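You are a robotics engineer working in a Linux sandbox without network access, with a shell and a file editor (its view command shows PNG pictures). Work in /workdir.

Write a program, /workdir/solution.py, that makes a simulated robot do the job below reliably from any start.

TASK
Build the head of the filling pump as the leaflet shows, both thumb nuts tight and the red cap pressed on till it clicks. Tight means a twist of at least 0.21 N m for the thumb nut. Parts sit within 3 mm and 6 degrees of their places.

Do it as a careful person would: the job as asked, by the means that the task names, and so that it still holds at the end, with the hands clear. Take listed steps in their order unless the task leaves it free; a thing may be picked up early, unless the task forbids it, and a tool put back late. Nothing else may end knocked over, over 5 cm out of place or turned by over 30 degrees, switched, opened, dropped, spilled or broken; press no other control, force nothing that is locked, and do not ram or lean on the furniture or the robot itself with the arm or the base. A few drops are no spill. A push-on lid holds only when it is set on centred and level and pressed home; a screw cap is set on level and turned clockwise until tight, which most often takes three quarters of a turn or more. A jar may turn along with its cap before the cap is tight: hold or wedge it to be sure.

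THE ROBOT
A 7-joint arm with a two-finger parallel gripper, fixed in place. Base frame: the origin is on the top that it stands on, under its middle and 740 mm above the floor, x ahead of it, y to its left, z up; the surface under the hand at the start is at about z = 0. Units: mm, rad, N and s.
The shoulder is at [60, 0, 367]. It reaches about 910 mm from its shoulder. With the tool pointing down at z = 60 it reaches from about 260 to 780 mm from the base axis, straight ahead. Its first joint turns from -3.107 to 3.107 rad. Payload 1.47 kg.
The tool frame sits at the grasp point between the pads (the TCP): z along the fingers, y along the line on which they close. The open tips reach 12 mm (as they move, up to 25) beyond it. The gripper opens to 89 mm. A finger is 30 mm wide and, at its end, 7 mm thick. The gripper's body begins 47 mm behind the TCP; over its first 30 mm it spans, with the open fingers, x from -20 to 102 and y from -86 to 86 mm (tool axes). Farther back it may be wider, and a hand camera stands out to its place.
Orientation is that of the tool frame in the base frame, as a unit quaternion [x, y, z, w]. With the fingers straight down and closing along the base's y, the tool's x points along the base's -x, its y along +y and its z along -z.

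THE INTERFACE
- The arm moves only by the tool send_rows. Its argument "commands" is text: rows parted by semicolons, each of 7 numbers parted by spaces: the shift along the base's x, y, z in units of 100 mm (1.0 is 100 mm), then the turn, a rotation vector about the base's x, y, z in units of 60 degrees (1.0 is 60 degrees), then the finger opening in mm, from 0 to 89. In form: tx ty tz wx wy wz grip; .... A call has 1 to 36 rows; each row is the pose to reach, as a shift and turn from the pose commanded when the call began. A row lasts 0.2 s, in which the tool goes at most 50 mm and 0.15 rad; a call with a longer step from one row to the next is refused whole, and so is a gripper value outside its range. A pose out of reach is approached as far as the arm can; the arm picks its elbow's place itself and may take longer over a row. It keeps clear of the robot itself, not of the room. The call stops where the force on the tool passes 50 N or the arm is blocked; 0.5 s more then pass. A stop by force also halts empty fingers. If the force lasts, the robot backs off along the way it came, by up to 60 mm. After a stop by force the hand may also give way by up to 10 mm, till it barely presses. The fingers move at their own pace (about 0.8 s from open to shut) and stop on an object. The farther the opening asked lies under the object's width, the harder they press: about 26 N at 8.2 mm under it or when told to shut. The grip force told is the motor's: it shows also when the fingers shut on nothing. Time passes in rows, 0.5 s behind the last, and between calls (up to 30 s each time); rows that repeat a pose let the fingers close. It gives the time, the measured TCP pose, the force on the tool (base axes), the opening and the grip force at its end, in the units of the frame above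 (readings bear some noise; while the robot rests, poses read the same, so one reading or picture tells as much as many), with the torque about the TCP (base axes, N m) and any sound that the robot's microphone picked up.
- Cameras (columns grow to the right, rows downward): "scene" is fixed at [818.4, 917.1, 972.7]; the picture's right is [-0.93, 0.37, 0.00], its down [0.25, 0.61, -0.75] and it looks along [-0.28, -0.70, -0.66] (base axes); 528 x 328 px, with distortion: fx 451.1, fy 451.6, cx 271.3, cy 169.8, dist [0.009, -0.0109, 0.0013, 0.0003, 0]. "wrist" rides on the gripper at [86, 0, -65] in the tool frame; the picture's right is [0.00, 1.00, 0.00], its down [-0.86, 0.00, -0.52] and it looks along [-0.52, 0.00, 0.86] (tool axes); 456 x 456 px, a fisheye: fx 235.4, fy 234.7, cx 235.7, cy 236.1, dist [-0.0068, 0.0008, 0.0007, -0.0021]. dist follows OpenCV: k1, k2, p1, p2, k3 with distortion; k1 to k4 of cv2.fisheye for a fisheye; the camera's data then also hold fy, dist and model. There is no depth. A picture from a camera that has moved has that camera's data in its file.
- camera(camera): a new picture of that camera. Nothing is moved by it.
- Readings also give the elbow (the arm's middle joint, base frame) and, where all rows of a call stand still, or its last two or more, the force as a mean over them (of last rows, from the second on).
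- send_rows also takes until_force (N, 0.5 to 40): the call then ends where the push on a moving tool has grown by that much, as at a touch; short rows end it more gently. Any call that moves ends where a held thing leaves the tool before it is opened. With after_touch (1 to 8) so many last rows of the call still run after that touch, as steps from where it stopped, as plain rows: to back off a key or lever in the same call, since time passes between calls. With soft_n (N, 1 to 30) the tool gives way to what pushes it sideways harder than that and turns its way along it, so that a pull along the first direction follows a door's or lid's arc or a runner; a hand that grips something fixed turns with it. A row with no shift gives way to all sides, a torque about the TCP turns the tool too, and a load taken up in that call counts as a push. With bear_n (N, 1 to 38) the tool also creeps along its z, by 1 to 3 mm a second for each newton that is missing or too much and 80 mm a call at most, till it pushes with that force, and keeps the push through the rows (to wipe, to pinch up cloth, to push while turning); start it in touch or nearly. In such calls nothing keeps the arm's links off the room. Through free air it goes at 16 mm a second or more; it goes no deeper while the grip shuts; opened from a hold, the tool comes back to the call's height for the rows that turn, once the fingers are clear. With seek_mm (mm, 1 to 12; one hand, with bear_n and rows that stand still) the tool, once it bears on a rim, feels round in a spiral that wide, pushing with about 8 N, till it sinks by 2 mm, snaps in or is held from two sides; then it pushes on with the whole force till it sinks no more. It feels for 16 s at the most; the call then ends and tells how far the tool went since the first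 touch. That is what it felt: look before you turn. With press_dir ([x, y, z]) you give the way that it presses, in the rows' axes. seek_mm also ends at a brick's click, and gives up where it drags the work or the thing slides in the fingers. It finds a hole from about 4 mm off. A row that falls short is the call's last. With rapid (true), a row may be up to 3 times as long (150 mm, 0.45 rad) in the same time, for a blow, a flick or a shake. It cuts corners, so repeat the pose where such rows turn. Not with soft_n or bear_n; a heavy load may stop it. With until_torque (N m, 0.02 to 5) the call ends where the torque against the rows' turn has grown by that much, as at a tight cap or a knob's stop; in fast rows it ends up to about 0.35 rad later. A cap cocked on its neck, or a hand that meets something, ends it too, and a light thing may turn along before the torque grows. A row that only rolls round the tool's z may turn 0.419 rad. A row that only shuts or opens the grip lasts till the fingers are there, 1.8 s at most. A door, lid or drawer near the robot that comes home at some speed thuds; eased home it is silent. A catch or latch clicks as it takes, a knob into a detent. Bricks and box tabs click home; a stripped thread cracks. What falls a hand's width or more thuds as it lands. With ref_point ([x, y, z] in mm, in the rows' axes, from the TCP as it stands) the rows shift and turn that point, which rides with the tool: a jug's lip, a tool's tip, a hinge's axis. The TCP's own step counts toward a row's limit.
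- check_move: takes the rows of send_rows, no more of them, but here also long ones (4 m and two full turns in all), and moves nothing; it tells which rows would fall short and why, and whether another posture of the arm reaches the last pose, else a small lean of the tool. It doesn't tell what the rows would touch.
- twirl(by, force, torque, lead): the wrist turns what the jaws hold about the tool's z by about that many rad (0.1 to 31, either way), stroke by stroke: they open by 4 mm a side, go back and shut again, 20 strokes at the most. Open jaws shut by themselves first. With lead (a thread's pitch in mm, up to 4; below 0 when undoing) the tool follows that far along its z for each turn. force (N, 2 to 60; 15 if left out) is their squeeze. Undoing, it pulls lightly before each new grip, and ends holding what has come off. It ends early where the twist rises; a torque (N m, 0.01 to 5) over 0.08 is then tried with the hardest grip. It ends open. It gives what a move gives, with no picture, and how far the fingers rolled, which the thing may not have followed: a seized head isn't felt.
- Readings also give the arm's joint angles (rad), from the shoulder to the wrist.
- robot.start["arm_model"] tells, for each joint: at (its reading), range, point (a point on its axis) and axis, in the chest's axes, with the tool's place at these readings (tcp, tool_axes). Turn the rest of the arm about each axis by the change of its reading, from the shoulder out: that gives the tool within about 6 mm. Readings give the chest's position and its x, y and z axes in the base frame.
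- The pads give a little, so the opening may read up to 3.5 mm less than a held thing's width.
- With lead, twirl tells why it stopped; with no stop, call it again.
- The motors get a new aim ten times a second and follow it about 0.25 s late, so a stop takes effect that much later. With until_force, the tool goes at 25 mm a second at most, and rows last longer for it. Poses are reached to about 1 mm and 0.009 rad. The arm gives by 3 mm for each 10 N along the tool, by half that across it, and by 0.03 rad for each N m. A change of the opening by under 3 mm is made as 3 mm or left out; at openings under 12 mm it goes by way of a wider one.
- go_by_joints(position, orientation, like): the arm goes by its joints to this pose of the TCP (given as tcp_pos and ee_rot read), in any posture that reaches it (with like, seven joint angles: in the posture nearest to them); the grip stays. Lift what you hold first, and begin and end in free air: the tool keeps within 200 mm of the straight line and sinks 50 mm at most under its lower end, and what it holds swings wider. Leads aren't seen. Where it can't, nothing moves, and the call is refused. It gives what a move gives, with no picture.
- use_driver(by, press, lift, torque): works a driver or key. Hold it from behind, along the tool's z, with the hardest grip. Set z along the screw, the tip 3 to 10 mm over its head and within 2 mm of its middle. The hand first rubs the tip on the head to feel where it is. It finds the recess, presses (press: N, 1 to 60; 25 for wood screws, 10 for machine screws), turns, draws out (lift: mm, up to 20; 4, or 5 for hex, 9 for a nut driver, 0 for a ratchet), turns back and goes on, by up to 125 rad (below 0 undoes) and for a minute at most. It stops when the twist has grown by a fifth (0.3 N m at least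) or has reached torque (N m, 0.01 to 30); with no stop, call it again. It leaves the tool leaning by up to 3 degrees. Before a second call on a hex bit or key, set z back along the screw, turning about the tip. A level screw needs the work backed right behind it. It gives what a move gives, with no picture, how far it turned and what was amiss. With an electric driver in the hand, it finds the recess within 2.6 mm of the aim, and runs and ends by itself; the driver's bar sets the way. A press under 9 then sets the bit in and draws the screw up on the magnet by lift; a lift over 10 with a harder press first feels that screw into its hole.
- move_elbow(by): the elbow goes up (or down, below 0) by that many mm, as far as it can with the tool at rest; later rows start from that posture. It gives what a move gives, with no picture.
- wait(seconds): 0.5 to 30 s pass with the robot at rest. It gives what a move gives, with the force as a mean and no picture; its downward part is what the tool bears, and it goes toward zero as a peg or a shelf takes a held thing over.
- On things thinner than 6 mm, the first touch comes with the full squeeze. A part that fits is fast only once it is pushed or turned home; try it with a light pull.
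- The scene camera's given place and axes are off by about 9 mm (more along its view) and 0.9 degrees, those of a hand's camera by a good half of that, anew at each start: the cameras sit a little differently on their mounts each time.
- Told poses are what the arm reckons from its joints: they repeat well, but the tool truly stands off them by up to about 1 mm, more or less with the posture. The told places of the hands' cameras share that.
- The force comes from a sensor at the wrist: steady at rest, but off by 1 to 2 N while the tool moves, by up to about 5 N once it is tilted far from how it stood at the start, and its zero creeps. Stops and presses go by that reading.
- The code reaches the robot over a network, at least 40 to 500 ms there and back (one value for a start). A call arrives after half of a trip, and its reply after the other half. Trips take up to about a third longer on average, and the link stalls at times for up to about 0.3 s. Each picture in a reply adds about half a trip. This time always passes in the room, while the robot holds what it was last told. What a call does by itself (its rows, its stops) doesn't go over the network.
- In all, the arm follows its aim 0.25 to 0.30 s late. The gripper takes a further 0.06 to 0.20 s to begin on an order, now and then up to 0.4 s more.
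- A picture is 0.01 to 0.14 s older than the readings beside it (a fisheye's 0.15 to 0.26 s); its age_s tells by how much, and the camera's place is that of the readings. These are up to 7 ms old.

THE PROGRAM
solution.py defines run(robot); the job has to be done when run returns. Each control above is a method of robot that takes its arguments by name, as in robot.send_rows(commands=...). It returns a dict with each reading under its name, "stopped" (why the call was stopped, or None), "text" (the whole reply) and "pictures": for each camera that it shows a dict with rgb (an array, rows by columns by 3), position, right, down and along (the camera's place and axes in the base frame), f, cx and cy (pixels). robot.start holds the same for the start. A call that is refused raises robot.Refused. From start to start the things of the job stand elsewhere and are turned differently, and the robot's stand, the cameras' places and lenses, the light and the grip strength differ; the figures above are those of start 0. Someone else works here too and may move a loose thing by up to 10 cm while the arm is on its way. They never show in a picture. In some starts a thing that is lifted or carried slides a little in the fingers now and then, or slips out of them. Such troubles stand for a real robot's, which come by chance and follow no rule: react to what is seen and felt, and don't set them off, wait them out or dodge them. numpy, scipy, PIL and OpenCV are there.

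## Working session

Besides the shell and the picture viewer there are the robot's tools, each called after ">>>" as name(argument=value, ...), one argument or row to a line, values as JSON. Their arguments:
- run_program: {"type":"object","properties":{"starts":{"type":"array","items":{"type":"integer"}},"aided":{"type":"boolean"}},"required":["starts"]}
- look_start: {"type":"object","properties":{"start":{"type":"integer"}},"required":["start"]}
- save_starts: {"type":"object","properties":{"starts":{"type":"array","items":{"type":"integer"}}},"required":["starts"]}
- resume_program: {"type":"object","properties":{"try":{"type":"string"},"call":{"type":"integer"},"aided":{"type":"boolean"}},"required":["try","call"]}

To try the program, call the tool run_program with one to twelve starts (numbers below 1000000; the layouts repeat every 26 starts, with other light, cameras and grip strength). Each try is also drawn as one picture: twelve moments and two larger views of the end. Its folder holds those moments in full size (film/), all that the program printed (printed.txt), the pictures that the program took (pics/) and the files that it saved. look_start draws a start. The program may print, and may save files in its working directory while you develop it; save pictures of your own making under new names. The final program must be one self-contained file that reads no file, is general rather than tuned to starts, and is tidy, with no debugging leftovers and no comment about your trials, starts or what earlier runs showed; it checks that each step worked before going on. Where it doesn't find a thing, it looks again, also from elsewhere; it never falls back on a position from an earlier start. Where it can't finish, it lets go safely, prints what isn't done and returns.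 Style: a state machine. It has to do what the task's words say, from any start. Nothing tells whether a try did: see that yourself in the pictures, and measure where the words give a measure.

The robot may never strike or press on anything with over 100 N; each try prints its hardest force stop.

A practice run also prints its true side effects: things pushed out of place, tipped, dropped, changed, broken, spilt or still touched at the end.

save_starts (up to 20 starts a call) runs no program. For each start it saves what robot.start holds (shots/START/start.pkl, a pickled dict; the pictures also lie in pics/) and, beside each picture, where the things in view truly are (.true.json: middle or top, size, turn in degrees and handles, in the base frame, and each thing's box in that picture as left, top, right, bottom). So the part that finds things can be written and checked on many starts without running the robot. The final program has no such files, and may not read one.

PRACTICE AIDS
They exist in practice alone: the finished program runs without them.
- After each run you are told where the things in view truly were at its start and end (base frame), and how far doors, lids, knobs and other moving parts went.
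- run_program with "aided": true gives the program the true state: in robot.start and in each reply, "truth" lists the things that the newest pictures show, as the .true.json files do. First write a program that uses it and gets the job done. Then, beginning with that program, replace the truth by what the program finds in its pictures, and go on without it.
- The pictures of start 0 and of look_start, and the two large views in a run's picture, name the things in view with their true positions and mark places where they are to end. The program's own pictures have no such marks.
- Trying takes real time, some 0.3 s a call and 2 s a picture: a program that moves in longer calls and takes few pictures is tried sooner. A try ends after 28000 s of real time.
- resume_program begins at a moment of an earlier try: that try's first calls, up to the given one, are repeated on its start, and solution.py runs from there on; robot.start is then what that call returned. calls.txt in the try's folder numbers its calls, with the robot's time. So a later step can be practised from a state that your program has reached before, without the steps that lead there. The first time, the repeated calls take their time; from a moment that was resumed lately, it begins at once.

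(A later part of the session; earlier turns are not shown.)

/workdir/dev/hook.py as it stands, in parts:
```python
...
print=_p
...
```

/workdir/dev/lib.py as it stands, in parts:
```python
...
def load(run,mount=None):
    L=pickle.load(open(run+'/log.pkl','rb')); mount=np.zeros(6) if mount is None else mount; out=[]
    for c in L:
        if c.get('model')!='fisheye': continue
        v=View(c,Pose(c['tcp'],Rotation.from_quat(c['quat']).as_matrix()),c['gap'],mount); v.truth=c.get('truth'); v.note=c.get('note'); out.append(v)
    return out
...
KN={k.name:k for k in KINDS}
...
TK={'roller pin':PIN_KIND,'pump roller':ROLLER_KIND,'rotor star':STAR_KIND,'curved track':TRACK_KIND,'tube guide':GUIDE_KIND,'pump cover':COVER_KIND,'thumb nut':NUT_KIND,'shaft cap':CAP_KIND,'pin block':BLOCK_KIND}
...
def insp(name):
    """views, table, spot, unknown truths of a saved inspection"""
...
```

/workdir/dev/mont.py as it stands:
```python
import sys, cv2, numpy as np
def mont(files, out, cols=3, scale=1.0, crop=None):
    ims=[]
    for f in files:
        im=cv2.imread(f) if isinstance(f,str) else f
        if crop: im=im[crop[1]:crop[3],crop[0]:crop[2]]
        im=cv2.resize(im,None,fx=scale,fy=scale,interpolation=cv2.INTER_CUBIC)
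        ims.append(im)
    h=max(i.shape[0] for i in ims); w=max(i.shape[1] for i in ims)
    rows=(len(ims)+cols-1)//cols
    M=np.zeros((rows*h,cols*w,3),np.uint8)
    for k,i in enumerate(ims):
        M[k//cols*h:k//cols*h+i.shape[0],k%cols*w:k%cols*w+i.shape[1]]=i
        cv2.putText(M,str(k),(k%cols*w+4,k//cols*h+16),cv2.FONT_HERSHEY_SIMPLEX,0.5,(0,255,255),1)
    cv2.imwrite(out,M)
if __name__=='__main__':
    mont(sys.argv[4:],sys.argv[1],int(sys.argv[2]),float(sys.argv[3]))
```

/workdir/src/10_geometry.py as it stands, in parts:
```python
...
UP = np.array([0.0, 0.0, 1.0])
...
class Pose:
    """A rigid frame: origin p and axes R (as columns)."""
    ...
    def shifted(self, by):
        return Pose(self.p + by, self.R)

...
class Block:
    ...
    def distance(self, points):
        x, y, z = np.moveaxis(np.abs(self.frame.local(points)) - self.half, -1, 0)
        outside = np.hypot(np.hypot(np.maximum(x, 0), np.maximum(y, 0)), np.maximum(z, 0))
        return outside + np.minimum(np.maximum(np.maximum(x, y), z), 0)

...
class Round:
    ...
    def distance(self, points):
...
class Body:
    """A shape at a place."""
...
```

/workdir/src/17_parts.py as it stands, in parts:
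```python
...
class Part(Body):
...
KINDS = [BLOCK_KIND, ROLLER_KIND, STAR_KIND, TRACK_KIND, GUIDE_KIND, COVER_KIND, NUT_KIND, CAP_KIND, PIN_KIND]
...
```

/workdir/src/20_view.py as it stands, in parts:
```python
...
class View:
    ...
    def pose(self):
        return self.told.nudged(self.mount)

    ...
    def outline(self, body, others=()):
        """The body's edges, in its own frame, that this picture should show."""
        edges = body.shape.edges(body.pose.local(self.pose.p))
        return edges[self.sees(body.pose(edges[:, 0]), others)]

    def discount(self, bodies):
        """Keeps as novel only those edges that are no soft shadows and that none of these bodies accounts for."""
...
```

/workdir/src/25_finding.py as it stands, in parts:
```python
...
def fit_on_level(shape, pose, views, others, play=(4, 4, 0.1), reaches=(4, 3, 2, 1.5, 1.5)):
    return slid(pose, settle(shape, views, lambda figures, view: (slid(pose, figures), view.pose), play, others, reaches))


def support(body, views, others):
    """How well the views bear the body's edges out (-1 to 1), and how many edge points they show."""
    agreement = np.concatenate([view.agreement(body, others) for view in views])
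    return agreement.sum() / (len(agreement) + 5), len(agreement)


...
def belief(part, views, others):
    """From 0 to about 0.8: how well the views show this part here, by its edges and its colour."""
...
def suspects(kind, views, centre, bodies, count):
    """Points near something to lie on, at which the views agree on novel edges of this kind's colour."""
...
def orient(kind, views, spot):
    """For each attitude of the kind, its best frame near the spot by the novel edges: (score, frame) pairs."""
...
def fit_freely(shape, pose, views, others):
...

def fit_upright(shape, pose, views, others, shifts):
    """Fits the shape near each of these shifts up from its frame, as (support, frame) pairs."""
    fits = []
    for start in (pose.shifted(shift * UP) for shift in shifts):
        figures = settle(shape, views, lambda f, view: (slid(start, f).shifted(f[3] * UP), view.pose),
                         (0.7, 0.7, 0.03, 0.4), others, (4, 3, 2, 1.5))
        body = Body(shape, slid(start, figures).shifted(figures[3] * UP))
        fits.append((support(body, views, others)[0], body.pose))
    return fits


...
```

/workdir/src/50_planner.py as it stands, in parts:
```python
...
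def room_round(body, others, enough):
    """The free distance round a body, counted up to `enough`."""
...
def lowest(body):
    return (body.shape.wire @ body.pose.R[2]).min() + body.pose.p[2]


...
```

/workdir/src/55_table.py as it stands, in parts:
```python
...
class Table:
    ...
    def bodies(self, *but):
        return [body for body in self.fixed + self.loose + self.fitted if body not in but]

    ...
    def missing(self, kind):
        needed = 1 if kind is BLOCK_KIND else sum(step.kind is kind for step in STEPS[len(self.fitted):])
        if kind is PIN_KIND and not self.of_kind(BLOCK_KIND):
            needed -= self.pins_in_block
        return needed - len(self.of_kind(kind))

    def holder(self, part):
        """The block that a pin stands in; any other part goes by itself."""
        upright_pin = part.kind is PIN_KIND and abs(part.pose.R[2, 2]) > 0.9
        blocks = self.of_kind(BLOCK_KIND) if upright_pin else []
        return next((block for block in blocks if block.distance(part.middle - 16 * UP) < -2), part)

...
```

```bash
cd /workdir && cat src/60_assembly.py
```

```text
# ---------------------------------------------------------------- the job

LONGEST_SLIDE = 16.0
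NUT_TORQUE = 0.3
NUT_PITCH = 1.25
CLICK_FORCE = 30.0
PATIENCE = 8
LONGEST_SEARCH = 30

# Where to try a part that does not go in: shifts along the pads and across them, and a twist.
NUDGES = [(0, 0, 0), (-1.4, 0, 0), (1.4, 0, 0), (0, 1.2, 0), (0, -1.2, 0), (-2.8, 0, 0), (2.8, 0, 0),
          (-0.7, 0, 0.03), (0.7, 0, -0.03), (-4.2, 0, 0), (4.2, 0, 0)]
TURNING_GRIP = Grip(hand_frame((0, 0, 5 + fingertip(NUT_WIDTH)), 0), NUT_WIDTH + 6, 0)
PUSHING_GRIP = Grip(hand_frame((0, 0, CAP_KIND.height + fingertip(0)), 0), 0, 0)


class Assembly:
    """The state machine: each state does one thing, checks it, and returns the next state."""

    def __init__(self, robot):
        self.arm, self.table = Arm(robot), Table()
        self.views = [self.arm.first_view]
        self.part = self.plan = self.hold = self.goal = self.spot = None
        self.way_back, self.avoid, self.urgent = [], [], []
        self.setbacks = self.searches = 0
        self.felt_home = self.secured = False

    def run(self):
        state = self.survey
        while state:
            try:
                state = state()
            except Exception as trouble:
                state = None if state in (self.give_up, self.finish) else self.setback(trouble, self.recover)
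        left = [step.kind.name for step in STEPS[len(self.table.fitted):]]
        print("Not done, still to be fitted: " + ", ".join(left) if left else "The pump head is built.")

    # What the states are made of

    @property
    def step(self):
        return STEPS[len(self.table.fitted)]

    @property
    def seat(self):
        return self.table.housing.pose @ self.step.seat

    def setback(self, reason, state):
        print("Setback:", reason)
        self.setbacks += 1
        return state if self.setbacks <= PATIENCE else self.give_up

    def planner(self, *without):
        return Planner(self.arm, self.table.bodies(*without), self.avoid)

    def holding(self):
        return self.hold is not None and self.arm.gap > self.plan.grip.width - 4.5

    def travel(self, joints):
        """Goes to a posture through free air. False if the held part is lost on the way."""
        if joints is None:
            raise Stuck("out of reach")
        load = self.hold and Body(self.part.shape, self.hold)
        for stop in self.planner().route(joints, self.arm.gap, load):
            arrived = self.arm.swing(stop)
            if load and not self.holding():
                return False
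            if not arrived:
                raise Stuck("the arm stopped on its way " + self.arm.stopped)
        return True

    def reach(self, stance):
        """Travels to where a stance's way begins; one that cannot be reached stays shunned."""
        self.avoid.append(stance.tool)
        kept = self.travel(stance.open_way.joints)
        self.avoid.pop()
        return kept

    def look_from(self, joints):
        self.travel(joints)
        return self.arm.look()

    def descend(self, tool, way):
        """Goes in to a tool frame along its way, gently. False if something is in it."""
        self.way_back = []
        for last, frame in itertools.pairwise([*way.frames[::-1], Pose()]):
            self.way_back.insert(0, tool @ last)
            if not self.arm.move(tool @ frame, 5.0, until_force=6) and self.arm.tool.apart(tool)[0] > 2:
                return False
        return True

    def back_out(self):
        """Leaves by the way that is kept for it, gently round its corners."""
        while self.way_back:
            self.arm.move(self.way_back.pop(0), 10.0, **({"until_force": 10} if self.way_back else {}))

    def let_go(self, height):
        """Opens, and lifts the fingertips to this height or at least clear of the part."""
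        self.hold = None
        self.arm.fingers(self.plan.grip.width + RELEASE_ROOM)
        self.way_back = [self.arm.tool.shifted(max(50, height - self.arm.tool((0, 0, 25))[2]) * UP)]
        self.back_out()

    def hemmed_in(self, part):
        """Whether a part lies so near the pump that it could not be taken once the parts before it are fitted."""
        if part.kind in (BLOCK_KIND, PIN_KIND, self.step.kind) or part.clearance(self.table.housing, 90.0) >= 90:
            return False
        step, bodies = self.table.when_needed(part)
        return not Planner(self.arm, bodies).plan(part, *self.table.seats(step), rivals=0)

    def errands(self, parts):
        """What to move, where to and from how high, best first: a part to its seat, else to where it can be taken
        anew, else what lies next to it out of the way. Parts that would get hemmed in go before all of these."""
        table = self.table
        while self.urgent:
            part = self.urgent.pop()
            if part in table.loose:
                yield part, table.spare_places(part, part.kind.rests[0]), LIFT
        for part in parts:
            yield part, *table.seats(self.step)
        for rest, part in itertools.product(self.step.kind.rests[:2], parts):
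            yield part, table.spare_places(part, rest), LIFT
        for part in sorted(table.loose, key=lambda other: other.clearance(parts[0], 90.0)):
            if part.kind not in (BLOCK_KIND, self.step.kind) and part.clearance(parts[0], 90.0) < 90:
                yield part, table.spare_places(part, part.kind.rests[0]), LIFT

    def bring(self, places, rise, state):
        """Takes the held part over the best of these places. The state to go on with; None if none will do."""
        put = self.planner().put(Grip(self.hold.inverse(), self.plan.grip.width, 0), places, rise)
        if put:
            self.goal = put.tool @ self.hold
            return state if self.reach(put) else self.lose
        return None

    def check_hold(self):
        if self.part.kind is not PIN_KIND:
            self.hold = fit_in_hand(self.part.kind, self.hold, self.arm.look(), self.table.bodies())

    def aim(self, height, along=0.0, across=0.0, twist=0.0):
        """The tool's frame that has the held part this high over its goal, and nudged so."""
        closing = unit((self.goal @ self.hold.inverse()).R[:, 1] * [1, 1, 0])
        place = slid(self.goal, (0, 0, twist)).shifted(height * UP + along * np.cross(closing, UP) + across * closing)
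        return place @ self.hold.inverse()

    def height(self):
        return (self.arm.tool @ self.hold).p[2] - self.goal.p[2]

    def sink(self):
        """Pushes the held part down for as long as it gives, slowly where it is to meet something."""
        rim, rest = self.step.rim, self.step.rest
        for depth, pace, force in ((max(rim - 4, rest + 2), 1.2, 6), (rest + 3, 2.5, 6), (rest - 4, 1.0, 4)):
            before = np.inf
            while self.holding() and depth + 0.8 < self.height() < before - 0.25:
                before = self.height()
                self.arm.shift((depth - before) * UP, pace, until_force=force, soft_n=2)
                if self.arm.stopped and self.height() < rest + 1.2:
                    return
            if self.height() > depth + 1.5:
                return

    def captive(self):
        """Whether the held part, eased off what it stands on, is held from two sides."""
        self.arm.shift(2.5 * UP, 1.5)
        middle, held = self.arm.tool, True
        for side in SIDES:
            self.arm.move(middle.shifted(3 * side * middle.R[:, 1]), 0.6, until_force=4)
            held &= bool(self.arm.stopped)
            self.arm.move(middle, 1.5)
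        self.arm.shift(-6 * UP, 1.0, until_force=6, soft_n=2)
        return held

    def is_home(self):
        """Whether the held part has come to rest in its seat, even if it has slid in the fingers meanwhile."""
        if self.height() > self.step.rest + 2:
            if self.part.kind is PIN_KIND:
                return self.height() < LONGEST_SLIDE and self.captive()
            self.check_hold()
        return self.height() < self.step.rest + 2

    def height_in_seat(self, expected):
        """How high the step's part is seen over its seat, by as many looks as that takes. None if it is not."""
        shape, others = self.step.kind.shape, self.table.bodies()
        heights, views = np.arange(0, self.step.rim + 4, 3.0), [self.arm.look()]
        while True:
            (score, pose), *fits = fit_upright(shape, self.seat, views, others, [expected, *heights])
            best, best_pose = max(fits, key=lambda fit: fit[0])
            if score > THERE and score > best - 0.08 and (self.felt_home or len(views) > 1):
                return pose.p[2] - self.seat.p[2]
            if len(views) == 3:
                return best_pose.p[2] - self.seat.p[2] if best > THERE else None
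            spot = self.seat(shape.middle) + expected * UP
            views.append(self.look_from(self.planner().vantage(spot, 220, [view.pose.p for view in views])))

    def arm_at(self, tool):
        return best_posture(tool, self.arm.limits)[0]

    def stand_over(self, grip, height):
        """Brings the empty hand, by this grip, to the step's part at this height over its seat."""
        places = [self.seat.shifted(height * UP) @ spin for spin in self.step.kind.spins]
        stance = self.planner().put(grip, places, 50)
        if not stance:
            raise Stuck(f"no way to the {self.step.kind.name} in its seat")
        self.arm.fingers(grip.width and grip.width + 6)
        self.reach(stance)
        if not self.descend(stance.tool, stance.open_way):
            self.avoid.append(stance.tool)
            raise Stuck(f"the hand did not get to the {self.step.kind.name} in its seat")
        self.arm.trim(stance.tool)

    # The states

    def survey(self):
        side = -1 if bearing(self.arm.tool.p) > 0 else 1
        for angles, tilt in (([-80, -40, 0, 40, 80], -0.3), ([60, 20, -20, -60], -0.1)):
            self.views += [self.look_from(self.arm_at(ring_frame(side * a, tilt=tilt))) for a in np.radians(angles)]
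            self.table.housing = find_housing(self.views, (300, 0), 560, 4.0)
            if self.table.housing:
                return self.measure
        print("The pump is nowhere to be seen.")
        return self.give_up

    def measure(self):
        table, housing = self.table, self.table.housing
        table.fixed = [*ROBOT, housing]
        near = [self.look_from(self.arm_at(hand_frame(housing.pose.p + z * UP, bearing(housing.pose.p) + heading)))
                for heading, z in zip(spread(0, 2 * np.pi, 4), (225, 255, 225, 255))]
        clarity, pose, mount = calibrate(housing.pose.p, near)
        if clarity < 0.45:
            return self.setback("the pump is not clearly seen", self.survey)
        housing.pose, self.arm.mount[:] = pose, mount
        self.views += near
        table.fixed += filter(None, [Body(BACKDROP, pose), find_leaflet(self.views, housing)])
        self.urgent += filter(self.hemmed_in, table.take_stock(self.views, (250, 0), 800, 2.0))
        return self.choose

    def choose(self):
        table = self.table
        if len(table.fitted) == len(STEPS):
            return self.finish
        self.spot = table.next_spot()
        if self.spot is not None and self.searches < LONGEST_SEARCH:
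            return self.inspect
        parts = table.of_kind(self.step.kind)
        if not parts:
            print(f"The {self.step.kind.name} is nowhere to be seen.")
            return self.give_up
        parts.sort(key=lambda part: (part.middle[2] < DECK, -room_round(part, table.bodies(part, table.holder(part)), 60.0)))
        for part, places, rise in self.errands(parts):
            self.plan = places and self.planner(part).plan(part, places, rise)
            if self.plan:
                self.part, part.pose = part, self.plan.pick.tool @ self.plan.grip.tool.inverse()
                return self.approach
        table.mistaken.append(parts[0].middle)
        table.forget(parts[0])
        self.avoid.clear()
        return self.setback(f"no way to take the {self.step.kind.name}", self.choose)

    def inspect(self):
        views, self.searches = [], self.searches + 1
        self.arm.fingers(89)
        for distance in (250, 290, 220):
            with contextlib.suppress(Stuck):
                views.append(self.look_from(self.planner().vantage(self.spot, distance, [view.pose.p for view in views])))
                self.table.review(views[-1])
        if views:
            self.urgent += filter(self.hemmed_in, self.table.take_stock(views, self.spot, 220, 1.5, fallen=True))
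        return self.choose

    def approach(self):
        part, pick, planned = self.part, self.plan.pick, self.part.pose
        self.arm.fingers(self.plan.grip.width + PICK_ROOM)
        self.reach(pick)
        steady = self.table.review(self.arm.look())
        distance, angle = part.pose.apart(planned)
        if not steady or distance > 3 or angle > 0.06:
            return self.setback("things are not where they were", self.choose)
        if self.descend(part.pose @ self.plan.grip.tool, pick.open_way):
            return self.grasp
        touched = bool(self.arm.stopped)
        self.back_out()
        self.avoid.append(pick.tool)
        if touched:
            self.table.forget(part)
        return self.setback(f"the hand did not get to the {part.kind.name}", self.choose)

    def grasp(self):
        part, grip = self.part, self.plan.grip
        if not self.table.follow(part, self.arm.look()):
            self.back_out()
            return self.setback(f"the {part.kind.name} has gone", self.choose)
        self.arm.trim(part.pose @ grip.tool)
        self.arm.fingers(grip.width - 10)
        if not -4 < self.arm.gap - grip.width < 2.5:
            self.arm.fingers(grip.width + PICK_ROOM)
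            self.back_out()
            self.table.mistaken.append(part.middle)
            self.table.forget(part)
            return self.setback(f"the fingers missed the {part.kind.name}", self.choose)
        self.table.take(part)
        self.hold = self.arm.tool.inverse() @ part.pose
        self.felt_home = self.secured = False
        self.way_back = [self.arm.tool @ frame for frame in self.plan.pick.loaded_way.frames]
        self.back_out()
        return self.carry

    def carry(self):
        if not self.holding():
            return self.lose
        self.check_hold()
        return self.part.kind is self.step.kind and self.bring(*self.table.seats(self.step), self.insert) or self.park

    def insert(self):
        step, self.way_back = self.step, [self.arm.tool]
        self.arm.move(self.aim(step.rim + 14), 5.0, until_force=6)
        if not self.holding():
            return self.lose
        self.check_hold()
        above = step.rim + 3
        for nudge in NUDGES:
            if self.arm.move(self.aim(above, *nudge), 2.0, until_force=6):
                self.arm.trim(self.aim(above, *nudge))
            self.sink()
            self.felt_home = self.holding() and self.is_home()
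            if not self.holding():
                return self.lose
            if self.felt_home:
                return self.press if step.kind is CAP_KIND else self.release
            above = max(step.rim, self.height()) + 3
            self.arm.shift((above - self.height()) * UP, 3.0)
        self.avoid.append(self.aim(0))
        self.back_out()
        return self.setback(f"the {step.kind.name} does not go in", self.park)

    def press(self):
        self.arm.shift((-self.height() - 12) * UP, 1.2, until_force=CLICK_FORCE)
        self.secured = bool(self.arm.heard)
        return self.release

    def release(self):
        self.let_go(ARRIVAL)
        return self.verify

    def verify(self):
        step = self.step
        height = self.height_in_seat(0 if self.secured else step.rest)
        if height is None:
            self.table.suspect(step.kind, self.seat.p)
            return self.setback(f"the {step.kind.name} is not in its seat", self.choose)
        self.part.pose = self.seat.shifted(height * UP)
        if height > step.rest + 3:
            self.table.loose.append(self.part)
            return self.setback(f"the {step.kind.name} sits too high", self.choose)
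        if step.rest and (height > 3 or not self.secured):
            return self.tighten if step.kind is NUT_KIND else self.push_home
        self.part.pose = self.seat
        self.table.fitted.append(self.part)
        self.part, self.setbacks, self.searches = None, 0, 0
        self.avoid.clear()
        return self.choose

    def tighten(self):
        self.stand_over(TURNING_GRIP, self.part.pose.p[2] - self.seat.p[2])
        lowest_z = self.seat(TURNING_GRIP.tool.p)[2] - 2
        again, self.secured = self.secured, False
        for _ in range(6):
            if self.arm.tool.p[2] < lowest_z + 0.5:
                self.arm.shift(2 * UP, 2.0)
            left = 2 * np.pi * (self.arm.tool.p[2] - lowest_z) / NUT_PITCH
            self.secured = "torque asked" in self.arm.twirl(by=float(np.clip(left, 3, 31)), lead=NUT_PITCH, torque=NUT_TORQUE)
            if self.secured:
                break
        self.way_back = [self.arm.tool.shifted(50 * UP)]
        self.back_out()
        return self.verify if self.secured and not again else self.setback("the nut is not yet tight and down", self.verify)

    def push_home(self):
        self.stand_over(PUSHING_GRIP, self.step.rest + 3)
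        self.arm.shift((-self.step.rest - 18) * UP, 1.2, until_force=CLICK_FORCE + 5)
        self.secured = bool(self.arm.heard or self.arm.stopped)
        self.back_out()
        return self.setback("the cap took a second push", self.verify)

    def park(self):
        for rest in self.part.kind.rests[:2]:
            state = self.bring(self.table.spare_places(self.part, rest), LIFT, self.set_down)
            if state:
                return state
        raise Stuck(f"nowhere to put the {self.part.kind.name}")

    def set_down(self):
        self.way_back = [self.arm.tool]
        self.arm.move(self.aim(LONGEST_SLIDE), 5.0, until_force=6)
        self.arm.move(self.aim(-4), 1.0, until_force=4)
        if not self.holding():
            return self.lose
        self.part.pose = self.goal
        self.table.loose.append(self.part)
        self.let_go(LIFT)
        return self.setback(f"the {self.part.kind.name} had to be set aside", self.choose)

    def lose(self):
        spot = (self.arm.tool @ self.hold)(self.part.shape.middle)
        self.let_go(ARRIVAL)
        self.felt_home = False
        if np.linalg.norm((spot - self.seat(self.part.shape.middle))[:2]) < 30:
            return self.setback(f"the {self.part.kind.name} slipped out over its seat", self.verify)
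        self.table.suspect(self.part.kind, spot)
        return self.setback(f"the {self.part.kind.name} slipped out", self.choose)

    def recover(self):
        self.back_out()
        if not self.table.occupied:
            return self.survey
        if self.hold:
            return self.carry
        return self.verify if self.part and self.part not in self.table.loose and self.felt_home else self.choose

    def give_up(self):
        self.back_out()
        if self.holding():
            with contextlib.suppress(Stuck):
                self.park()
            self.arm.shift((-4 - lowest(Body(self.part.shape, self.arm.tool @ self.hold))) * UP, 2.5, until_force=4)
            self.let_go(LIFT)
        return self.finish

    def finish(self):
        self.arm.shift(60 * UP, 10.0, until_force=10)
        return None


def run(robot):
    Assembly(robot).run()
```

```bash
cd /workdir && cat dev/lib.py dev/sets.sh dev/t48.py dev/drops.py dev/t46.py
```

```text
import sys,pickle,glob,time; sys.path.insert(0,'dev')
exec(compile(''.join(open(f).read()+'\n\n' for f in sorted(glob.glob('src/*.py'))),'solution','exec'))
from mont import mont
np.set_printoptions(precision=2,suppress=True,linewidth=160)
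def load(run,mount=None):
    L=pickle.load(open(run+'/log.pkl','rb')); mount=np.zeros(6) if mount is None else mount; out=[]
    for c in L:
        if c.get('model')!='fisheye': continue
        v=View(c,Pose(c['tcp'],Rotation.from_quat(c['quat']).as_matrix()),c['gap'],mount); v.truth=c.get('truth'); v.note=c.get('note'); out.append(v)
    return out
def truth(views):
    T={}
    for v in views:
        for t in v.truth or []: T[(t['name'],tuple(t['centre']))]=t
    return list(T.values())
def overlay(v,bodies,zoom=3,pad=14,others=(),crop=True,r=1):
    uv=np.concatenate([v.pixels(b.pose(v.outline(b,others)[:,0])) for b in bodies])
    if not len(uv): uv=np.concatenate([v.pixels(b.pose(b.shape.wire)) for b in bodies])
    lo=np.clip(uv.min(0)-pad,0,440).astype(int); hi=np.clip(uv.max(0)+pad,lo+8,456).astype(int)
    if not crop: lo=np.array([0,0]); hi=np.array([456,456])
    im=cv2.resize(v.rgb[lo[1]:hi[1],lo[0]:hi[0],::-1].astype(np.uint8),None,fx=zoom,fy=zoom,interpolation=cv2.INTER_CUBIC)
    for p in (uv-lo+0.5)*zoom-0.5: cv2.circle(im,(int(round(p[0])),int(round(p[1]))),r,(0,255,255),-1)
    return im
TSH={'roller pin':(PIN,0,4),'pump roller':(ROLLER,0,0),'rotor star':(STAR,6.5,0),'curved track':(TRACK,-22.5,0),'tube guide':(GUIDE,0,0),'pump cover':(COVER,0,0),'thumb nut':(NUT,0,0),'shaft cap':(CAP,0,0),'pin block':(PIN_BLOCK,0,0),'leaflet':(LEAFLET,0,0)}
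def tbody(t):
    sh,dy,z=TSH[t['name']]
    return Body(sh,Pose.flat(*t['centre'][:2],t['foot_top_z'][0],np.radians(t['yaw']))@Pose((0,dy,0)))
def scene(s):
    R=pickle.load(open('dev/h.pkl','rb'))[s]
    V=load(f'runs/011_start{s}',R[2].copy())
    return V,Body(HOUSING,Pose.flat(*R[0][:2],0,R[1])),Body(LEAFLET,Pose.flat(*R[3][:2],0,R[4]))
KN={k.name:k for k in KINDS}
class _Rb:
    class Refused(Exception): pass
    start=pickle.load(open('shots/0/start.pkl','rb'))
def restore(v,joints=None):
    n=v.note; a=Assembly(_Rb); t=a.table; a.arm.mount[:]=n['mount']; v.mount=a.arm.mount
    t.housing=Body(HOUSING,Pose(*n['housing'])); t.fixed=[*ROBOT,t.housing,Body(BACKDROP,t.housing.pose)]+[Body(LEAFLET,Pose(*p)) for p in n['fixed'][3:][-1:]]
    t.loose=[Part(KN[k],Pose(*p)) for k,p in n['loose']]; t.fitted=[Part(KN[k],Pose(*p)) for k,p in n['fitted']]
    a.arm.tool=v.tool; a.arm.gap=40; a.arm.joints=best_posture(v.tool,a.arm.limits)[0] if joints is None else np.array(joints)
    if n['kind']: a.part=Part(KN[n['kind']],Pose(*n['part']))
    a.hold=n['hold'] and Pose(*n['hold'])
    return a
TK={'roller pin':PIN_KIND,'pump roller':ROLLER_KIND,'rotor star':STAR_KIND,'curved track':TRACK_KIND,'tube guide':GUIDE_KIND,'pump cover':COVER_KIND,'thumb nut':NUT_KIND,'shaft cap':CAP_KIND,'pin block':BLOCK_KIND}
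def layouts():
    import os
    D=pickle.load(open('dev/layouts.pkl','rb')) if os.path.exists('dev/layouts.pkl') else {}
    for f in sorted(glob.glob('runs/*/log.pkl')):
        s=int(f.split('start')[1].split('/')[0]); run=f[:-8]
        if s%26 in D or int(f[5:8])<11: continue
        if f[5:8]=='011': V,H,Lf=scene(s); D[s%26]=((H.pose.p,H.pose.R),[(Lf.pose.p,Lf.pose.R)],truth(V)); continue
        V=load(run); n=[v for v in V if v.note['housing'] and v.note['state'] not in('survey','measure')]
        if n and V[0].truth: D[s%26]=(n[0].note['housing'],n[0].note['fixed'][3:],truth(V[:9]))
    pickle.dump(D,open('dev/layouts.pkl','wb')); return D

def mkview(c):
    v=View(c,Pose(c['tcp'],Rotation.from_quat(c['quat']).as_matrix()),c['gap'],c['note']['mount']); v.truth=c.get('truth'); v.note=c['note']; return v
def bodies_of(n):
    H=Body(HOUSING,Pose(*n['housing']))
    return [*ROBOT,H]+[Body(LEAFLET,Pose(*p)) for p in n['fixed'][3:][-1:]]+[Part(KN[k],Pose(*p)) for k,p in n['loose']+n['fitted']]
TN={v.name:k for k,v in TK.items()}
def true_middle(v,kind,near,reach=25):
    ts=[t for t in v.truth or [] if t['name']==TN[kind.name]]
    if not ts: return None
    ps=[tbody(t).pose(kind.shape.middle) if t['tilt']<5 else np.array(t['centre']) for t in ts]
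    p=min(ps,key=lambda p:np.linalg.norm(p-near))
    return p if np.linalg.norm(p-near)<reach else None
def table_of(s):
    h,lf,T=layouts()[s]; t=Table(); t.housing=H=Body(HOUSING,Pose(*h)); t.fixed=[*ROBOT,H,Body(BACKDROP,H.pose)]+[Body(LEAFLET,Pose(*p)) for p in lf]
    for x in T:
        if x['name']=='leaflet': continue
        p=Part(TK[x['name']],tbody(x).pose)
        if not p.kind.folds: p.pose=Pose(p.pose.p,H.pose.R)
        if not any(o.kind is p.kind and o.pose.apart(p.pose)[0]<5 for o in t.loose): t.loose.append(p); t.occupied.append(p.middle)
    return t
def near_part(t,x,y): return min(t.loose,key=lambda p:np.linalg.norm(p.middle[:2]-(x,y)))
def topview(bodies,centre,reach=250,scale=1.0):
    n=int(2*reach*scale); im=np.full((n,n,3),255,np.uint8)
    for b in bodies:
        w=b.pose(b.shape.wire); w=w[w[:,2]<260]
        for p in w:
            c=(int(255*min(1,p[2]/150)),0,int(255*(1-min(1,p[2]/150)))) if p[2]>=0 else (0,0,0)
            cv2.circle(im,(int((-(p[1]-centre[1])+reach)*scale),int((-(p[0]-centre[0])+reach)*scale)),0,c,-1)
    return im
def insp(name):
    """views, table, spot, unknown truths of a saved inspection"""
    V=[mkview(c) for c in pickle.load(open('dev/insp/%s.pkl'%name,'rb'))]; a=restore(V[-1]); t=a.table
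    for v in V: v.mount=a.arm.mount
    t.pins_in_block=sum(t.holder(p) is not p for p in t.loose) if t.of_kind(BLOCK_KIND) else max(0,3-len(t.fitted))
    t.occupied=[tbody(x).middle for x in layouts()[int(name.split('_')[0])%26][2] if x['name']!='leaflet']
    A=np.zeros((3,3)); b=np.zeros(3)
    for v in V:
        r=v.told.R@unit([0,-0.25,1]); M=np.eye(3)-np.outer(r,r); A+=M; b+=M@v.told.p
    spot=np.linalg.solve(A+1e-4*np.eye(3),b)
    T={}
    for v in V:
        for x in v.truth or []:
            if x['name'] in TK and t.missing(TK[x['name']])>0 and all(np.linalg.norm(p.middle-x['centre'])>(13 if p.kind is STAR_KIND else 8) for p in t.loose+t.fitted if p.kind is TK[x['name']]):
                T[x['name'],tuple(np.round(np.array(x['centre'])/6))]=x
    return V,a,spot,list(T.values())
def crop(v,point,bodies=(),w=40,size=240,others=()):
    c=v.pixels(np.array(point,float)).astype(int); lo=np.clip(c-[w,w],0,456-2*w); z=size/2/w
    im=cv2.resize(v.rgb[lo[1]:lo[1]+2*w,lo[0]:lo[0]+2*w,::-1].astype(np.uint8),None,fx=z,fy=z,interpolation=cv2.INTER_CUBIC)
    for b in bodies:
        for q in (v.pixels(b.pose(v.outline(b,others)[:,0]))-lo+0.5)*z-0.5: cv2.circle(im,(int(round(q[0])),int(round(q[1]))),0,(0,255,255),-1)
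    return im
PINS="104_020 105_011 106_017 107_014 107_022 108_026 108_043 111_024 111_034 112_024 113_033 114_020 115_025 106_027 109_030 112_032 110_014 115_014"
REST="105_052 108_053 111_054 112_081 112_099 113_075 112_109 109_110 114_106 105_117 115_111 105_090 106_056 106_103 106_114 107_071 109_074 110_067 110_098 111_098"
export OMP_NUM_THREADS=1
# locator + sampler on saved inspections
exec(open('dev/lib.py').read())
for n in sys.argv[1:]:
    V,a,spot,T=insp(n); t=a.table; B=t.bodies()
    for v in V: v.discount(B)
    for x in T:
        kind=TK[x['name']]; c=np.array(x['centre'])
        if np.abs(c-spot)[:2].max()>235: continue
        t0=time.time(); S=suspects(kind,V,spot,B,5); t1=time.time()
        d=[np.linalg.norm(s-c) for s in S]; k=int(np.argmin(d)) if d else -1
        F=orient(kind,V,S[k]) if d else []
        print(n,x['name'].split()[-1],x['tilt'],'far %.0f'%np.linalg.norm((c-spot)[:2]),'rank',k,'d %.0f'%d[k] if d else '','| '+' '.join('%.1f d%.0f l%.0f'%(s,np.linalg.norm(p(kind.shape.middle)-c),np.degrees(p.lean)) for s,p in F[:3]),'t %.1f %.1f'%(t1-t0,time.time()-t1),flush=True)

# ===== DEV: induced drops, truth-assisted finds
_rng=None; _D={'plan':{}}
_PD={'roller pin':0.75,'roller':0.45,'rotor star':0.5,'curved track':0.25,'tube guide':0.4,'cover':0.25,'thumb nut':0.5,'red cap':0.6}
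_TN={'roller pin':'roller pin','roller':'pump roller','rotor star':'rotor star','curved track':'curved track','tube guide':'tube guide','cover':'pump cover','thumb nut':'thumb nut','red cap':'shaft cap','pin block':'pin block'}
def _due(phase):
    global _rng
    a=_S['a']
    if _rng is None:
        _rng=np.random.default_rng(int(a.views[0].rgb.sum()))
        for i,s in enumerate(STEPS):
            if _rng.random()<_PD[s.kind.name]: _D['plan'][i]=_rng.choice(['grasp','carry','insert'],p=[0.25,0.35,0.4])
    i=len(a.table.fitted)
    if a.hold is not None and a.part.kind is a.step.kind and _S['state']==phase and _D['plan'].get(i)==phase:
        del _D['plan'][i]; return True
def _drop():
    a=_S['a']; _p('   DROP',a.part.kind.name,_S['state'],_f((a.arm.tool@a.hold).p,0)); w=a.plan.grip.width
    a.arm.fingers(w+4); a.arm.fingers(w+4); a.arm.shift(3*UP,1.0); a.arm.fingers(w-10)
_sw=Arm.swing
def _swing(self,joints):
    if _due('carry'):
        _sw(self,self.joints+_rng.uniform(0.3,0.9)*(joints-self.joints)); _drop(); return True
    return _sw(self,joints)
Arm.swing=_swing
_mv=Arm.move
def _move(self,target,step=15.0,**o):
    if _due('grasp') or _due('insert'):
        _mv(self,between(self.tool,target,_rng.uniform(0.25,1.0)),step,**o); _drop()
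        if _S['state']=='insert': return False
    return _mv(self,target,step,**o)
Arm.move=_move
_sg=Table.sightings
def _sightings(self,views,centre,reach,cell,fallen):
    F=_sg(self,views,centre,reach,cell,fallen)
    if not fallen: return F
    T=[t for c in _LOG[-len(views):] for t in c['truth'] or []]
    def off(p):
        ts=[t for t in T if t['name']==_TN[p.kind.name] and all(np.linalg.norm(b.middle-t['centre'])>8 for b in self.loose+self.fitted if b.kind is p.kind)]
        lean=np.degrees(p.pose.lean)
        return min([np.linalg.norm(p.middle-t['centre'])+min(abs(lean-t['tilt']),abs(180-lean-t['tilt']) if len(p.kind.alike)>len(p.kind.spins) else 999)/8 for t in ts],default=99)
    F.sort(key=lambda x:-x[0])
    ok=[(b,p) for b,p in F if self.missing(p.kind)>0 and room_round(p,self.bodies(self.holder(p)),1.0)>-2.5]
    _p('   sight',' | '.join('%s %.2f %s l%.0f off %.0f'%(p.kind.name[-5:],b,_f(p.middle,0),np.degrees(p.pose.lean),off(p)) for b,p in ok[:3]))
    _p('   truth',*{(t['name'][-5:],tuple(t['centre']),t['tilt']) for t in T for k in KINDS if self.missing(k)>0 and t['name']==_TN[k.name] and all(np.linalg.norm(b.middle-t['centre'])>8 for b in self.loose+self.fitted if b.kind is k)})
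    if not T: return F
    lim=lambda p: 14 if p.kind is STAR_KIND else 6
    return [(max(b,0.34) if off(p)<lim(p) else min(b,0.19),p) for b,p in F]
Table.sightings=_sightings
_gu=Assembly.give_up
def _give_up(self):
    if self.holding() or not self.table.housing: return _gu(self)
    _p('   SKIP step',len(self.table.fitted)); self.back_out()
    t=self.table; k=self.step.kind; t.fitted.append(Part(k,self.seat)); self.part=self.hold=None; self.setbacks=self.searches=0; self.avoid.clear()
    return self.choose
Assembly.give_up=_give_up
LONGEST_SEARCH=4
PATIENCE=5
exec(open('dev/lib.py').read())
import os
for f in sorted(os.listdir('dev/insp')):
    V,a,spot,T=insp(f[:-4]); t=a.table
    print(f[:-4],len(V),spot.round().astype(int),[(x['name'].split()[-1],*map(int,x['centre']),x['tilt']) for x in T if np.linalg.norm((x['centre']-spot)[:2])<230 and (x['tilt'] or x['centre'][2]>30 or 'pin' in x['name'])])
```

```bash
cd /workdir && export OMP_NUM_THREADS=1 && timeout 300 python dev/t46.py 2>&1 | cut -c1-200 | head -180; ls runs | tail -30
```

```text
104_009 3 [746 127   1] []
104_012 3 [ 361 -270    2] []
104_020 3 [407  15  82] [('pin', 411, 9, 102, 18)]
104_023 3 [408  15  82] [('pin', 411, 9, 102, 18)]
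104_066 3 [ 102 -413    3] []
104_076 3 [544 345   2] []
105_011 3 [522  98   0] [('pin', 526, 98, 26, 4)]
105_031 3 [373 -91  81] []
105_042 3 [493 -69   1] []
105_052 3 [760  39   0] [('roller', 766, 47, 13, 90)]
105_058 3 [765  47   0] [('roller', 765, 46, 13, 90)]
105_064 3 [766  46   0] [('roller', 767, 45, 13, 90)]
105_076 3 [ 162 -284    0] []
105_090 3 [347 -64  80] [('guide', 349, 67, 9, 90)]
105_096 3 [652  96  -1] [('guide', 656, 92, 9, 90)]
105_117 3 [208 -76   0] [('nut', 245, -223, 8, 180)]
105_126 3 [ 244 -223    1] [('nut', 245, -223, 8, 180)]
105_129 3 [ 243 -222    0] [('nut', 245, -223, 8, 180)]
105_132 3 [ 244 -222    0] [('nut', 245, -223, 8, 180)]
105_135 3 [ 245 -222    1] [('nut', 245, -223, 8, 180)]
106_009 3 [ 360 -211    1] []
106_017 3 [392 -79  81] [('pin', 415, -84, 75, 90)]
106_027 3 [488  22   2] [('pin', 490, 21, 26, 0)]
106_056 3 [362 -72  81] [('star', 363, -72, 117, 0)]
106_059 3 [362 -73  81] [('star', 363, -72, 117, 0)]
106_062 3 [ 359 -138   80] [('star', 363, -72, 117, 0)]
106_065 3 [359 139   1] [('star', 363, -72, 117, 0)]
106_103 3 [356 -74  81] [('cap', 389, -49, 145, 90)]
106_114 3 [356 -74  81] [('cap', 371, -81, 150, 84)]
106_117 3 [ 359 -138   81] [('cap', 371, -81, 150, 84)]
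106_120 3 [359 139   1] [('cap', 371, -81, 150, 84)]
107_009 3 [535 679   1] []
107_014 3 [426 576   2] [('pin', 337, 620, 5, 90)]
107_022 3 [389 384  82] [('pin', 370, 403, 75, 90)]
107_028 3 [369 401  82] [('pin', 370, 403, 75, 90)]
107_031 3 [368 404  81] [('pin', 370, 403, 75, 90)]
107_034 3 [369 402  81] [('pin', 370, 403, 75, 90)]
107_037 3 [369 401  81] [('pin', 370, 403, 75, 90)]
107_047 3 [472 297   1] []
107_071 3 [354 349  82] [('track', 422, 343, 105, 90)]
107_074 3 [513 391   2] [('track', 422, 343, 105, 90)]
107_077 3 [148 317   2] []
107_080 3 [358 138   1] [('track', 422, 343, 105, 90)]
107_085 3 [414 562   1] [('block', 421, 570, 8, 0)]
107_091 3 [417 672   1] [('guide', 266, 609, 9, 90)]
108_009 3 [ 254 -328    2] []
108_018 3 [588 244   3] [('pin', 590, 245, 26, 0)]
108_026 3 [563 134   1] [('pin', 635, 38, 5, 90)]
108_029 3 [643 142   0] [('pin', 635, 38, 5, 90)]
108_033 3 [636  40   0] [('pin', 635, 38, 5, 90)]
108_043 3 [487  40  81] [('pin', 488, 39, 97, 0)]
108_053 3 [444  50  81] [('roller', 493, 82, 83, 90)]
108_065 3 [522 161   2] []
108_069 3 [492  83  81] [('roller', 493, 82, 83, 90)]
108_073 3 [587 242   2] [('block', 590, 245, 8, 0)]
108_082 3 [494  80  81] [('roller', 493, 82, 83, 90)]
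108_088 3 [492  83  81] [('roller', 493, 82, 83, 90)]
108_093 3 [381 275   1] [('roller', 493, 82, 83, 90)]
108_103 3 [ 345 -106    1] []
108_117 3 [416  78  81] [('guide', 332, 149, 9, 90)]
108_143 3 [ 458 -171    1] []
108_155 3 [ 268 -204    2] []
109_009 3 [705 187   1] []
109_012 3 [  20 -244    1] []
109_015 3 [743 322   0] []
109_018 3 [ 422 -460    2] []
109_030 3 [ 419 -100   82] [('pin', 421, -99, 97, 0)]
109_045 3 [426  84   2] []
109_060 3 [525  52   2] []
109_074 3 [425 -74  81] [('star', 341, -80, 79, 180)]
109_080 3 [348 -86  81] [('star', 341, -80, 79, 180)]
109_083 3 [349 -86  81] [('star', 341, -80, 79, 180)]
109_110 3 [472 -27  82] [('nut', 472, -26, 153, 29)]
109_113 3 [ 359 -138   81] [('nut', 472, -26, 153, 29)]
109_116 3 [359 139   1] [('nut', 472, -26, 153, 29)]
109_119 3 [ 642 -142    1] [('nut', 472, -26, 153, 29)]
110_009 3 [ 519 -259    0] []
110_014 3 [335 270   0] [('pin', 336, 270, 26, 0)]
110_040 3 [252 219   0] []
110_046 3 [293 302   0] []
110_067 3 [221 186  80] [('guide', 157, 149, 21, 180)]
110_070 3 [156 150   1] [('guide', 157, 149, 21, 180)]
110_073 3 [156 149   0] [('guide', 157, 149, 21, 180)]
110_076 3 [155 149   0] [('guide', 157, 149, 21, 180)]
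110_098 3 [ 469 -340   -1] [('cap', 488, -357, 11, 90)]
111_009 3 [ 546 -191    1] []
111_012 3 [310 651   1] []
111_015 3 [460  64   0] []
111_024 3 [391 204  80] [('pin', 409, 187, 75, 90)]
111_034 3 [383 221  82] [('pin', 356, 234, 75, 90)]
111_037 3 [356 230  81] [('pin', 356, 234, 75, 90)]
111_040 3 [355 231  80] [('pin', 356, 234, 75, 90)]
111_054 3 [327 149  82] [('roller', 326, 149, 124, 22)]
111_057 3 [328 148  81] [('roller', 326, 149, 124, 22)]
111_060 3 [148 317   1] []
111_063 3 [ 359 -138    2] []
111_098 3 [240 437   0] [('roller', 185, 442, 11, 180)]
111_102 3 [385 349   1] [('block', 385, 358, 8, 0)]
111_127 3 [307 651   1] []
111_138 3 [460  58   2] []
112_009 3 [790  92   0] []
112_012 3 [ 199 -412   -1] []
112_015 3 [599 320   0] []
112_024 3 [463 -76  80] [('pin', 495, -97, 75, 90)]
112_032 3 [421 -98  80] [('pin', 421, -99, 97, 0)]
112_036 3 [421 -98  80] [('pin', 421, -99, 97, 0)]
112_039 3 [ 359 -138   80] [('pin', 421, -99, 97, 0)]
112_057 3 [410 -55  81] []
112_060 3 [ 360 -138   79] []
112_063 3 [359 139   1] []
112_066 3 [ 644 -141    1] []
112_075 3 [359 139   1] []
112_078 3 [ 643 -140    1] []
112_081 3 [643 142   1] [('roller', 672, 311, 13, 90)]
112_088 3 [604  46   1] []
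112_096 3 [ 643 -140    0] []
112_099 3 [360 139   2] [('roller', 215, 177, 13, 90)]
112_109 3 [453 -66  80] [('roller', 453, -67, 99, 90)]
112_112 3 [ 359 -137   82] [('roller', 453, -67, 99, 90)]
113_009 3 [ 555 -377    1] []
113_012 3 [ 269 -358   -1] []
113_015 3 [508 363   1] []
113_018 3 [185 426   0] []
113_030 3 [211 147   0] []
113_033 3 [359 139   0] [('pin', 448, 141, 31, 18)]
113_036 3 [643 141   0] [('pin', 448, 141, 31, 18)]
113_039 3 [514 393   1] []
113_046 3 [ 642 -141    1] []
113_049 3 [284 557   0] []
113_052 3 [ 513 -392    1] []
113_055 3 [ 148 -317    1] []
113_075 3 [366 -27  80] [('roller', 455, -179, 13, 90)]
113_078 3 [ 359 -138   81] [('roller', 455, -179, 13, 90)]
113_083 3 [ 455 -176    1] [('roller', 454, -195, 13, 90)]
114_009 3 [  38 -255    1] []
114_012 3 [687 291   0] []
114_020 3 [409 -54  81] [('pin', 384, -65, 75, 90)]
114_030 3 [621 106   0] [('pin', 621, 105, 26, 0)]
114_036 3 [382 -62  81] [('pin', 384, -65, 75, 90)]
114_039 3 [383 -63  80] [('pin', 384, -65, 75, 90)]
114_042 3 [383 -63  80] [('pin', 384, -65, 75, 90)]
114_045 3 [382 -63  80] [('pin', 384, -65, 75, 90)]
114_050 3 [526 186   1] []
114_056 3 [677  -3  -1] []
114_106 3 [ 382 -119   80] [('nut', 384, -101, 149, 90)]
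114_110 3 [ 386 -104   80] [('nut', 384, -101, 149, 90)]
114_115 3 [ 386 -105   80] [('nut', 384, -101, 149, 90)]
114_119 3 [ 385 -104   80] [('nut', 384, -101, 149, 90)]
115_009 3 [695 408   0] []
115_014 3 [693  11   0] [('pin', 693, 12, 26, 0)]
115_025 3 [492 -30  80] [('pin', 484, -9, 85, 104)]
115_033 3 [484 -13  80] [('pin', 484, -9, 85, 104)]
115_036 3 [484 -11  79] [('pin', 484, -9, 85, 104)]
115_039 3 [484 -10  79] [('pin', 484, -9, 85, 104)]
115_042 3 [485 -11  80] [('pin', 484, -9, 85, 104)]
115_052 3 [691 408   0] []
115_062 3 [725  94   0] []
115_083 3 [594 106   0] []
115_099 3 [ 259 -194    0] []
115_111 3 [ 413 -109    0] [('nut', 298, 63, 8, 180)]
115_114 3 [300  64  -1] [('nut', 298, 63, 8, 180)]
115_117 3 [299  62   0] [('nut', 298, 63, 8, 180)]
115_120 3 [299  62   0] [('nut', 298, 63, 8, 180)]
015_start44
015_start45
015_start47
015_start48
015_start49
015_start51
016_start102
016_start79
016_start80
016_start81
016_start83
016_start85
016_start87
016_start92
016_start93
016_start94
016_start97
016_start99
017_start104
017_start105
017_start106
017_start107
017_start108
017_start109
017_start110
017_start111
017_start112
017_start113
017_start114
017_start115
```

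```bash
cd /workdir && cp -r src old/src_017mid && python - <<'EOF'
import re
p='src/25_finding.py'; s=open(p).read()
s=s.replace('''def fit_upright(''','''def laid_flat(part, bodies):
    """The frame of the nearest of a part's rests, on the face that it nearly lies on."""
    ups = [part.pose.R @ (rest @ alike).R[2] for rest in part.kind.rests for alike in part.kind.alike]
    axes = Rotation.align_vectors(UP, max(ups, key=lambda up: up[2]))[0].as_matrix() @ part.pose.R
    flat = Body(part.shape, Pose(part.middle - axes @ part.shape.middle, axes))
    drops = np.arange(-4, 4, 0.1)
    plumb = flat.middle * [1, 1, 0] + (lowest(flat) - drops[:, None]) * UP
    solid = np.min([plumb[:, 2], *(body.distance(plumb) for body in bodies)], axis=0) < 0
    return flat.pose.shifted(-drops[np.argmax(solid)] * (solid.any() > solid[0]) * UP)


def refit(part, views, bodies):
    """The part fitted to views from several sides, with its belief: lying flat unless they clearly say otherwise."""
    kind = part.kind
    free = Part(kind, fit_freely(kind.shape, part.pose, views, bodies))
    flat = Part(kind, fit_on_level(kind.shape, laid_flat(free, bodies), views, bodies))
    fits = [(belief(free, views, bodies), free), (belief(flat, views, bodies), flat)]
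    return fits


def fit_upright(''')
open(p,'w').write(s)
EOF
cat > dev/t50.py <<'EOF'
# all hypotheses of saved inspections -> dev/hyp/*.pkl
exec(open('dev/lib.py').read())
import os
os.makedirs('dev/hyp',exist_ok=True)
for n in sys.argv[1:]:
    V,a,spot,T=insp(n); t=a.table; B=t.bodies(); t0=time.time()
    for v in V: v.discount(B)
    H=[]
    for kind in [k for k in KINDS if t.missing(k)>0]:
        for i,s in enumerate(suspects(kind,V,spot,B,5)):
            F=orient(kind,V,s); picks=[]
            for sc,p in F[:30]:
                if len(picks)<3 and all(abs(p.R[:,2]@q.R[:,2] if len(kind.alike)>len(kind.spins) else max(0,p.R[:,2]@q.R[:,2]))<0.85 for _,q in picks): picks.append((sc,p))
            for j,(sc,p) in enumerate(picks):
                H.append((kind.name,i,j,sc,(p.p,p.R)))
    pickle.dump(H,open(f'dev/hyp/{n}.pkl','wb')); print(n,len(H),'%.1f'%(time.time()-t0),flush=True)
EOF
export OMP_NUM_THREADS=1; N=$(ls dev/insp | sed 's/.pkl//'); A=$(echo "$N" | awk 'NR%2'); Bb=$(echo "$N" | awk 'NR%2==0')
(timeout 3000 python dev/t50.py $A > /tmp/a.txt 2>&1 &) ; (timeout 3000 python dev/t50.py $Bb > /tmp/b.txt 2>&1 &); sleep 120; cat /tmp/a.txt /tmp/b.txt
```

```text
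104_009 55 24.7
104_020 30 10.6
104_066 12 13.7
105_011 15 5.6
105_042 15 4.5
105_058 15 3.3
105_076 12 9.5
105_096 15 10.1
105_126 15 4.9
105_132 14 4.7
106_009 15 4.6
106_027 15 3.5
106_059 10 4.0
106_065 6 2.4
106_114 15 4.3
106_120 15 2.2
104_012 14 5.8
104_023 30 10.2
104_076 15 14.8
105_031 15 2.4
105_052 15 2.8
105_064 15 2.6
105_090 15 9.6
105_117 15 5.3
105_129 11 7.8
105_135 12 7.9
106_017 15 5.6
106_056 25 13.0
106_062 10 5.3
106_103 15 4.1
106_117 15 3.9
107_009 15 2.6
107_022 15 3.5
107_031 15 3.7
107_037 15 3.6
```

```bash
cd /workdir && sleep 420; cat /tmp/a.txt /tmp/b.txt | wc -l; pgrep -f t50 | wc -l
```

```text
158
2
```

```bash
cd /workdir && cat > dev/t51.py <<'EOF'
# refine all hypotheses -> dev/hyp/*.fit
exec(open('dev/lib.py').read())
def off(p,T):
    lean=np.degrees(p.pose.lean); rev=len(p.kind.alike)>len(p.kind.spins)
    o=[(np.linalg.norm(p.middle-t['centre']),min(abs(lean-t['tilt']),abs(180-lean-t['tilt']) if rev else 999)) for t in T if TK[t['name']] is p.kind]
    return min(o,default=(999,99))
if __name__=='__main__':
  for n in sys.argv[1:]:
    V,a,spot,T=insp(n); t=a.table; B=t.bodies(); t0=time.time()
    for v in V: v.discount(B)
    out=[]
    for k,i,j,sc,p in pickle.load(open(f'dev/hyp/{n}.pkl','rb')):
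        if sc<1.0: continue
        for w,(b,q) in enumerate(refit(Part(KN[k],Pose(*p)),V,B)):
            ne=sum(len(v.outline(q,B)) for v in V)
            out.append(dict(k=k,i=i,j=j,sc=sc,w=w,b=b,p=(q.pose.p,q.pose.R),off=off(q,T),room=min(room_round(q,t.bodies(t.holder(q)),9.0),lowest(q)),far=np.linalg.norm((q.middle-spot)[:2]),n=ne,sup=support(q,V,B)[0]))
    pickle.dump(out,open(f'dev/hyp/{n}.fit','wb')); print(n,len(out),'%.1f'%(time.time()-t0),flush=True)
EOF
export OMP_NUM_THREADS=1; N=$(ls dev/insp | sed 's/.pkl//'); A=$(echo "$N" | awk 'NR%2'); Bb=$(echo "$N" | awk 'NR%2==0')
sleep 20; (timeout 3000 python dev/t51.py $A > /tmp/a.txt 2>&1 &) ; (timeout 3000 python dev/t51.py $Bb > /tmp/b.txt 2>&1 &); sleep 200; cat /tmp/a.txt /tmp/b.txt | tail -5;  cat /tmp/a.txt /tmp/b.txt | wc -l
```

```text
112_081 30 2.4
112_096 30 2.4
112_109 24 2.3
113_009 76 6.6
113_015 50 8.2
113
```

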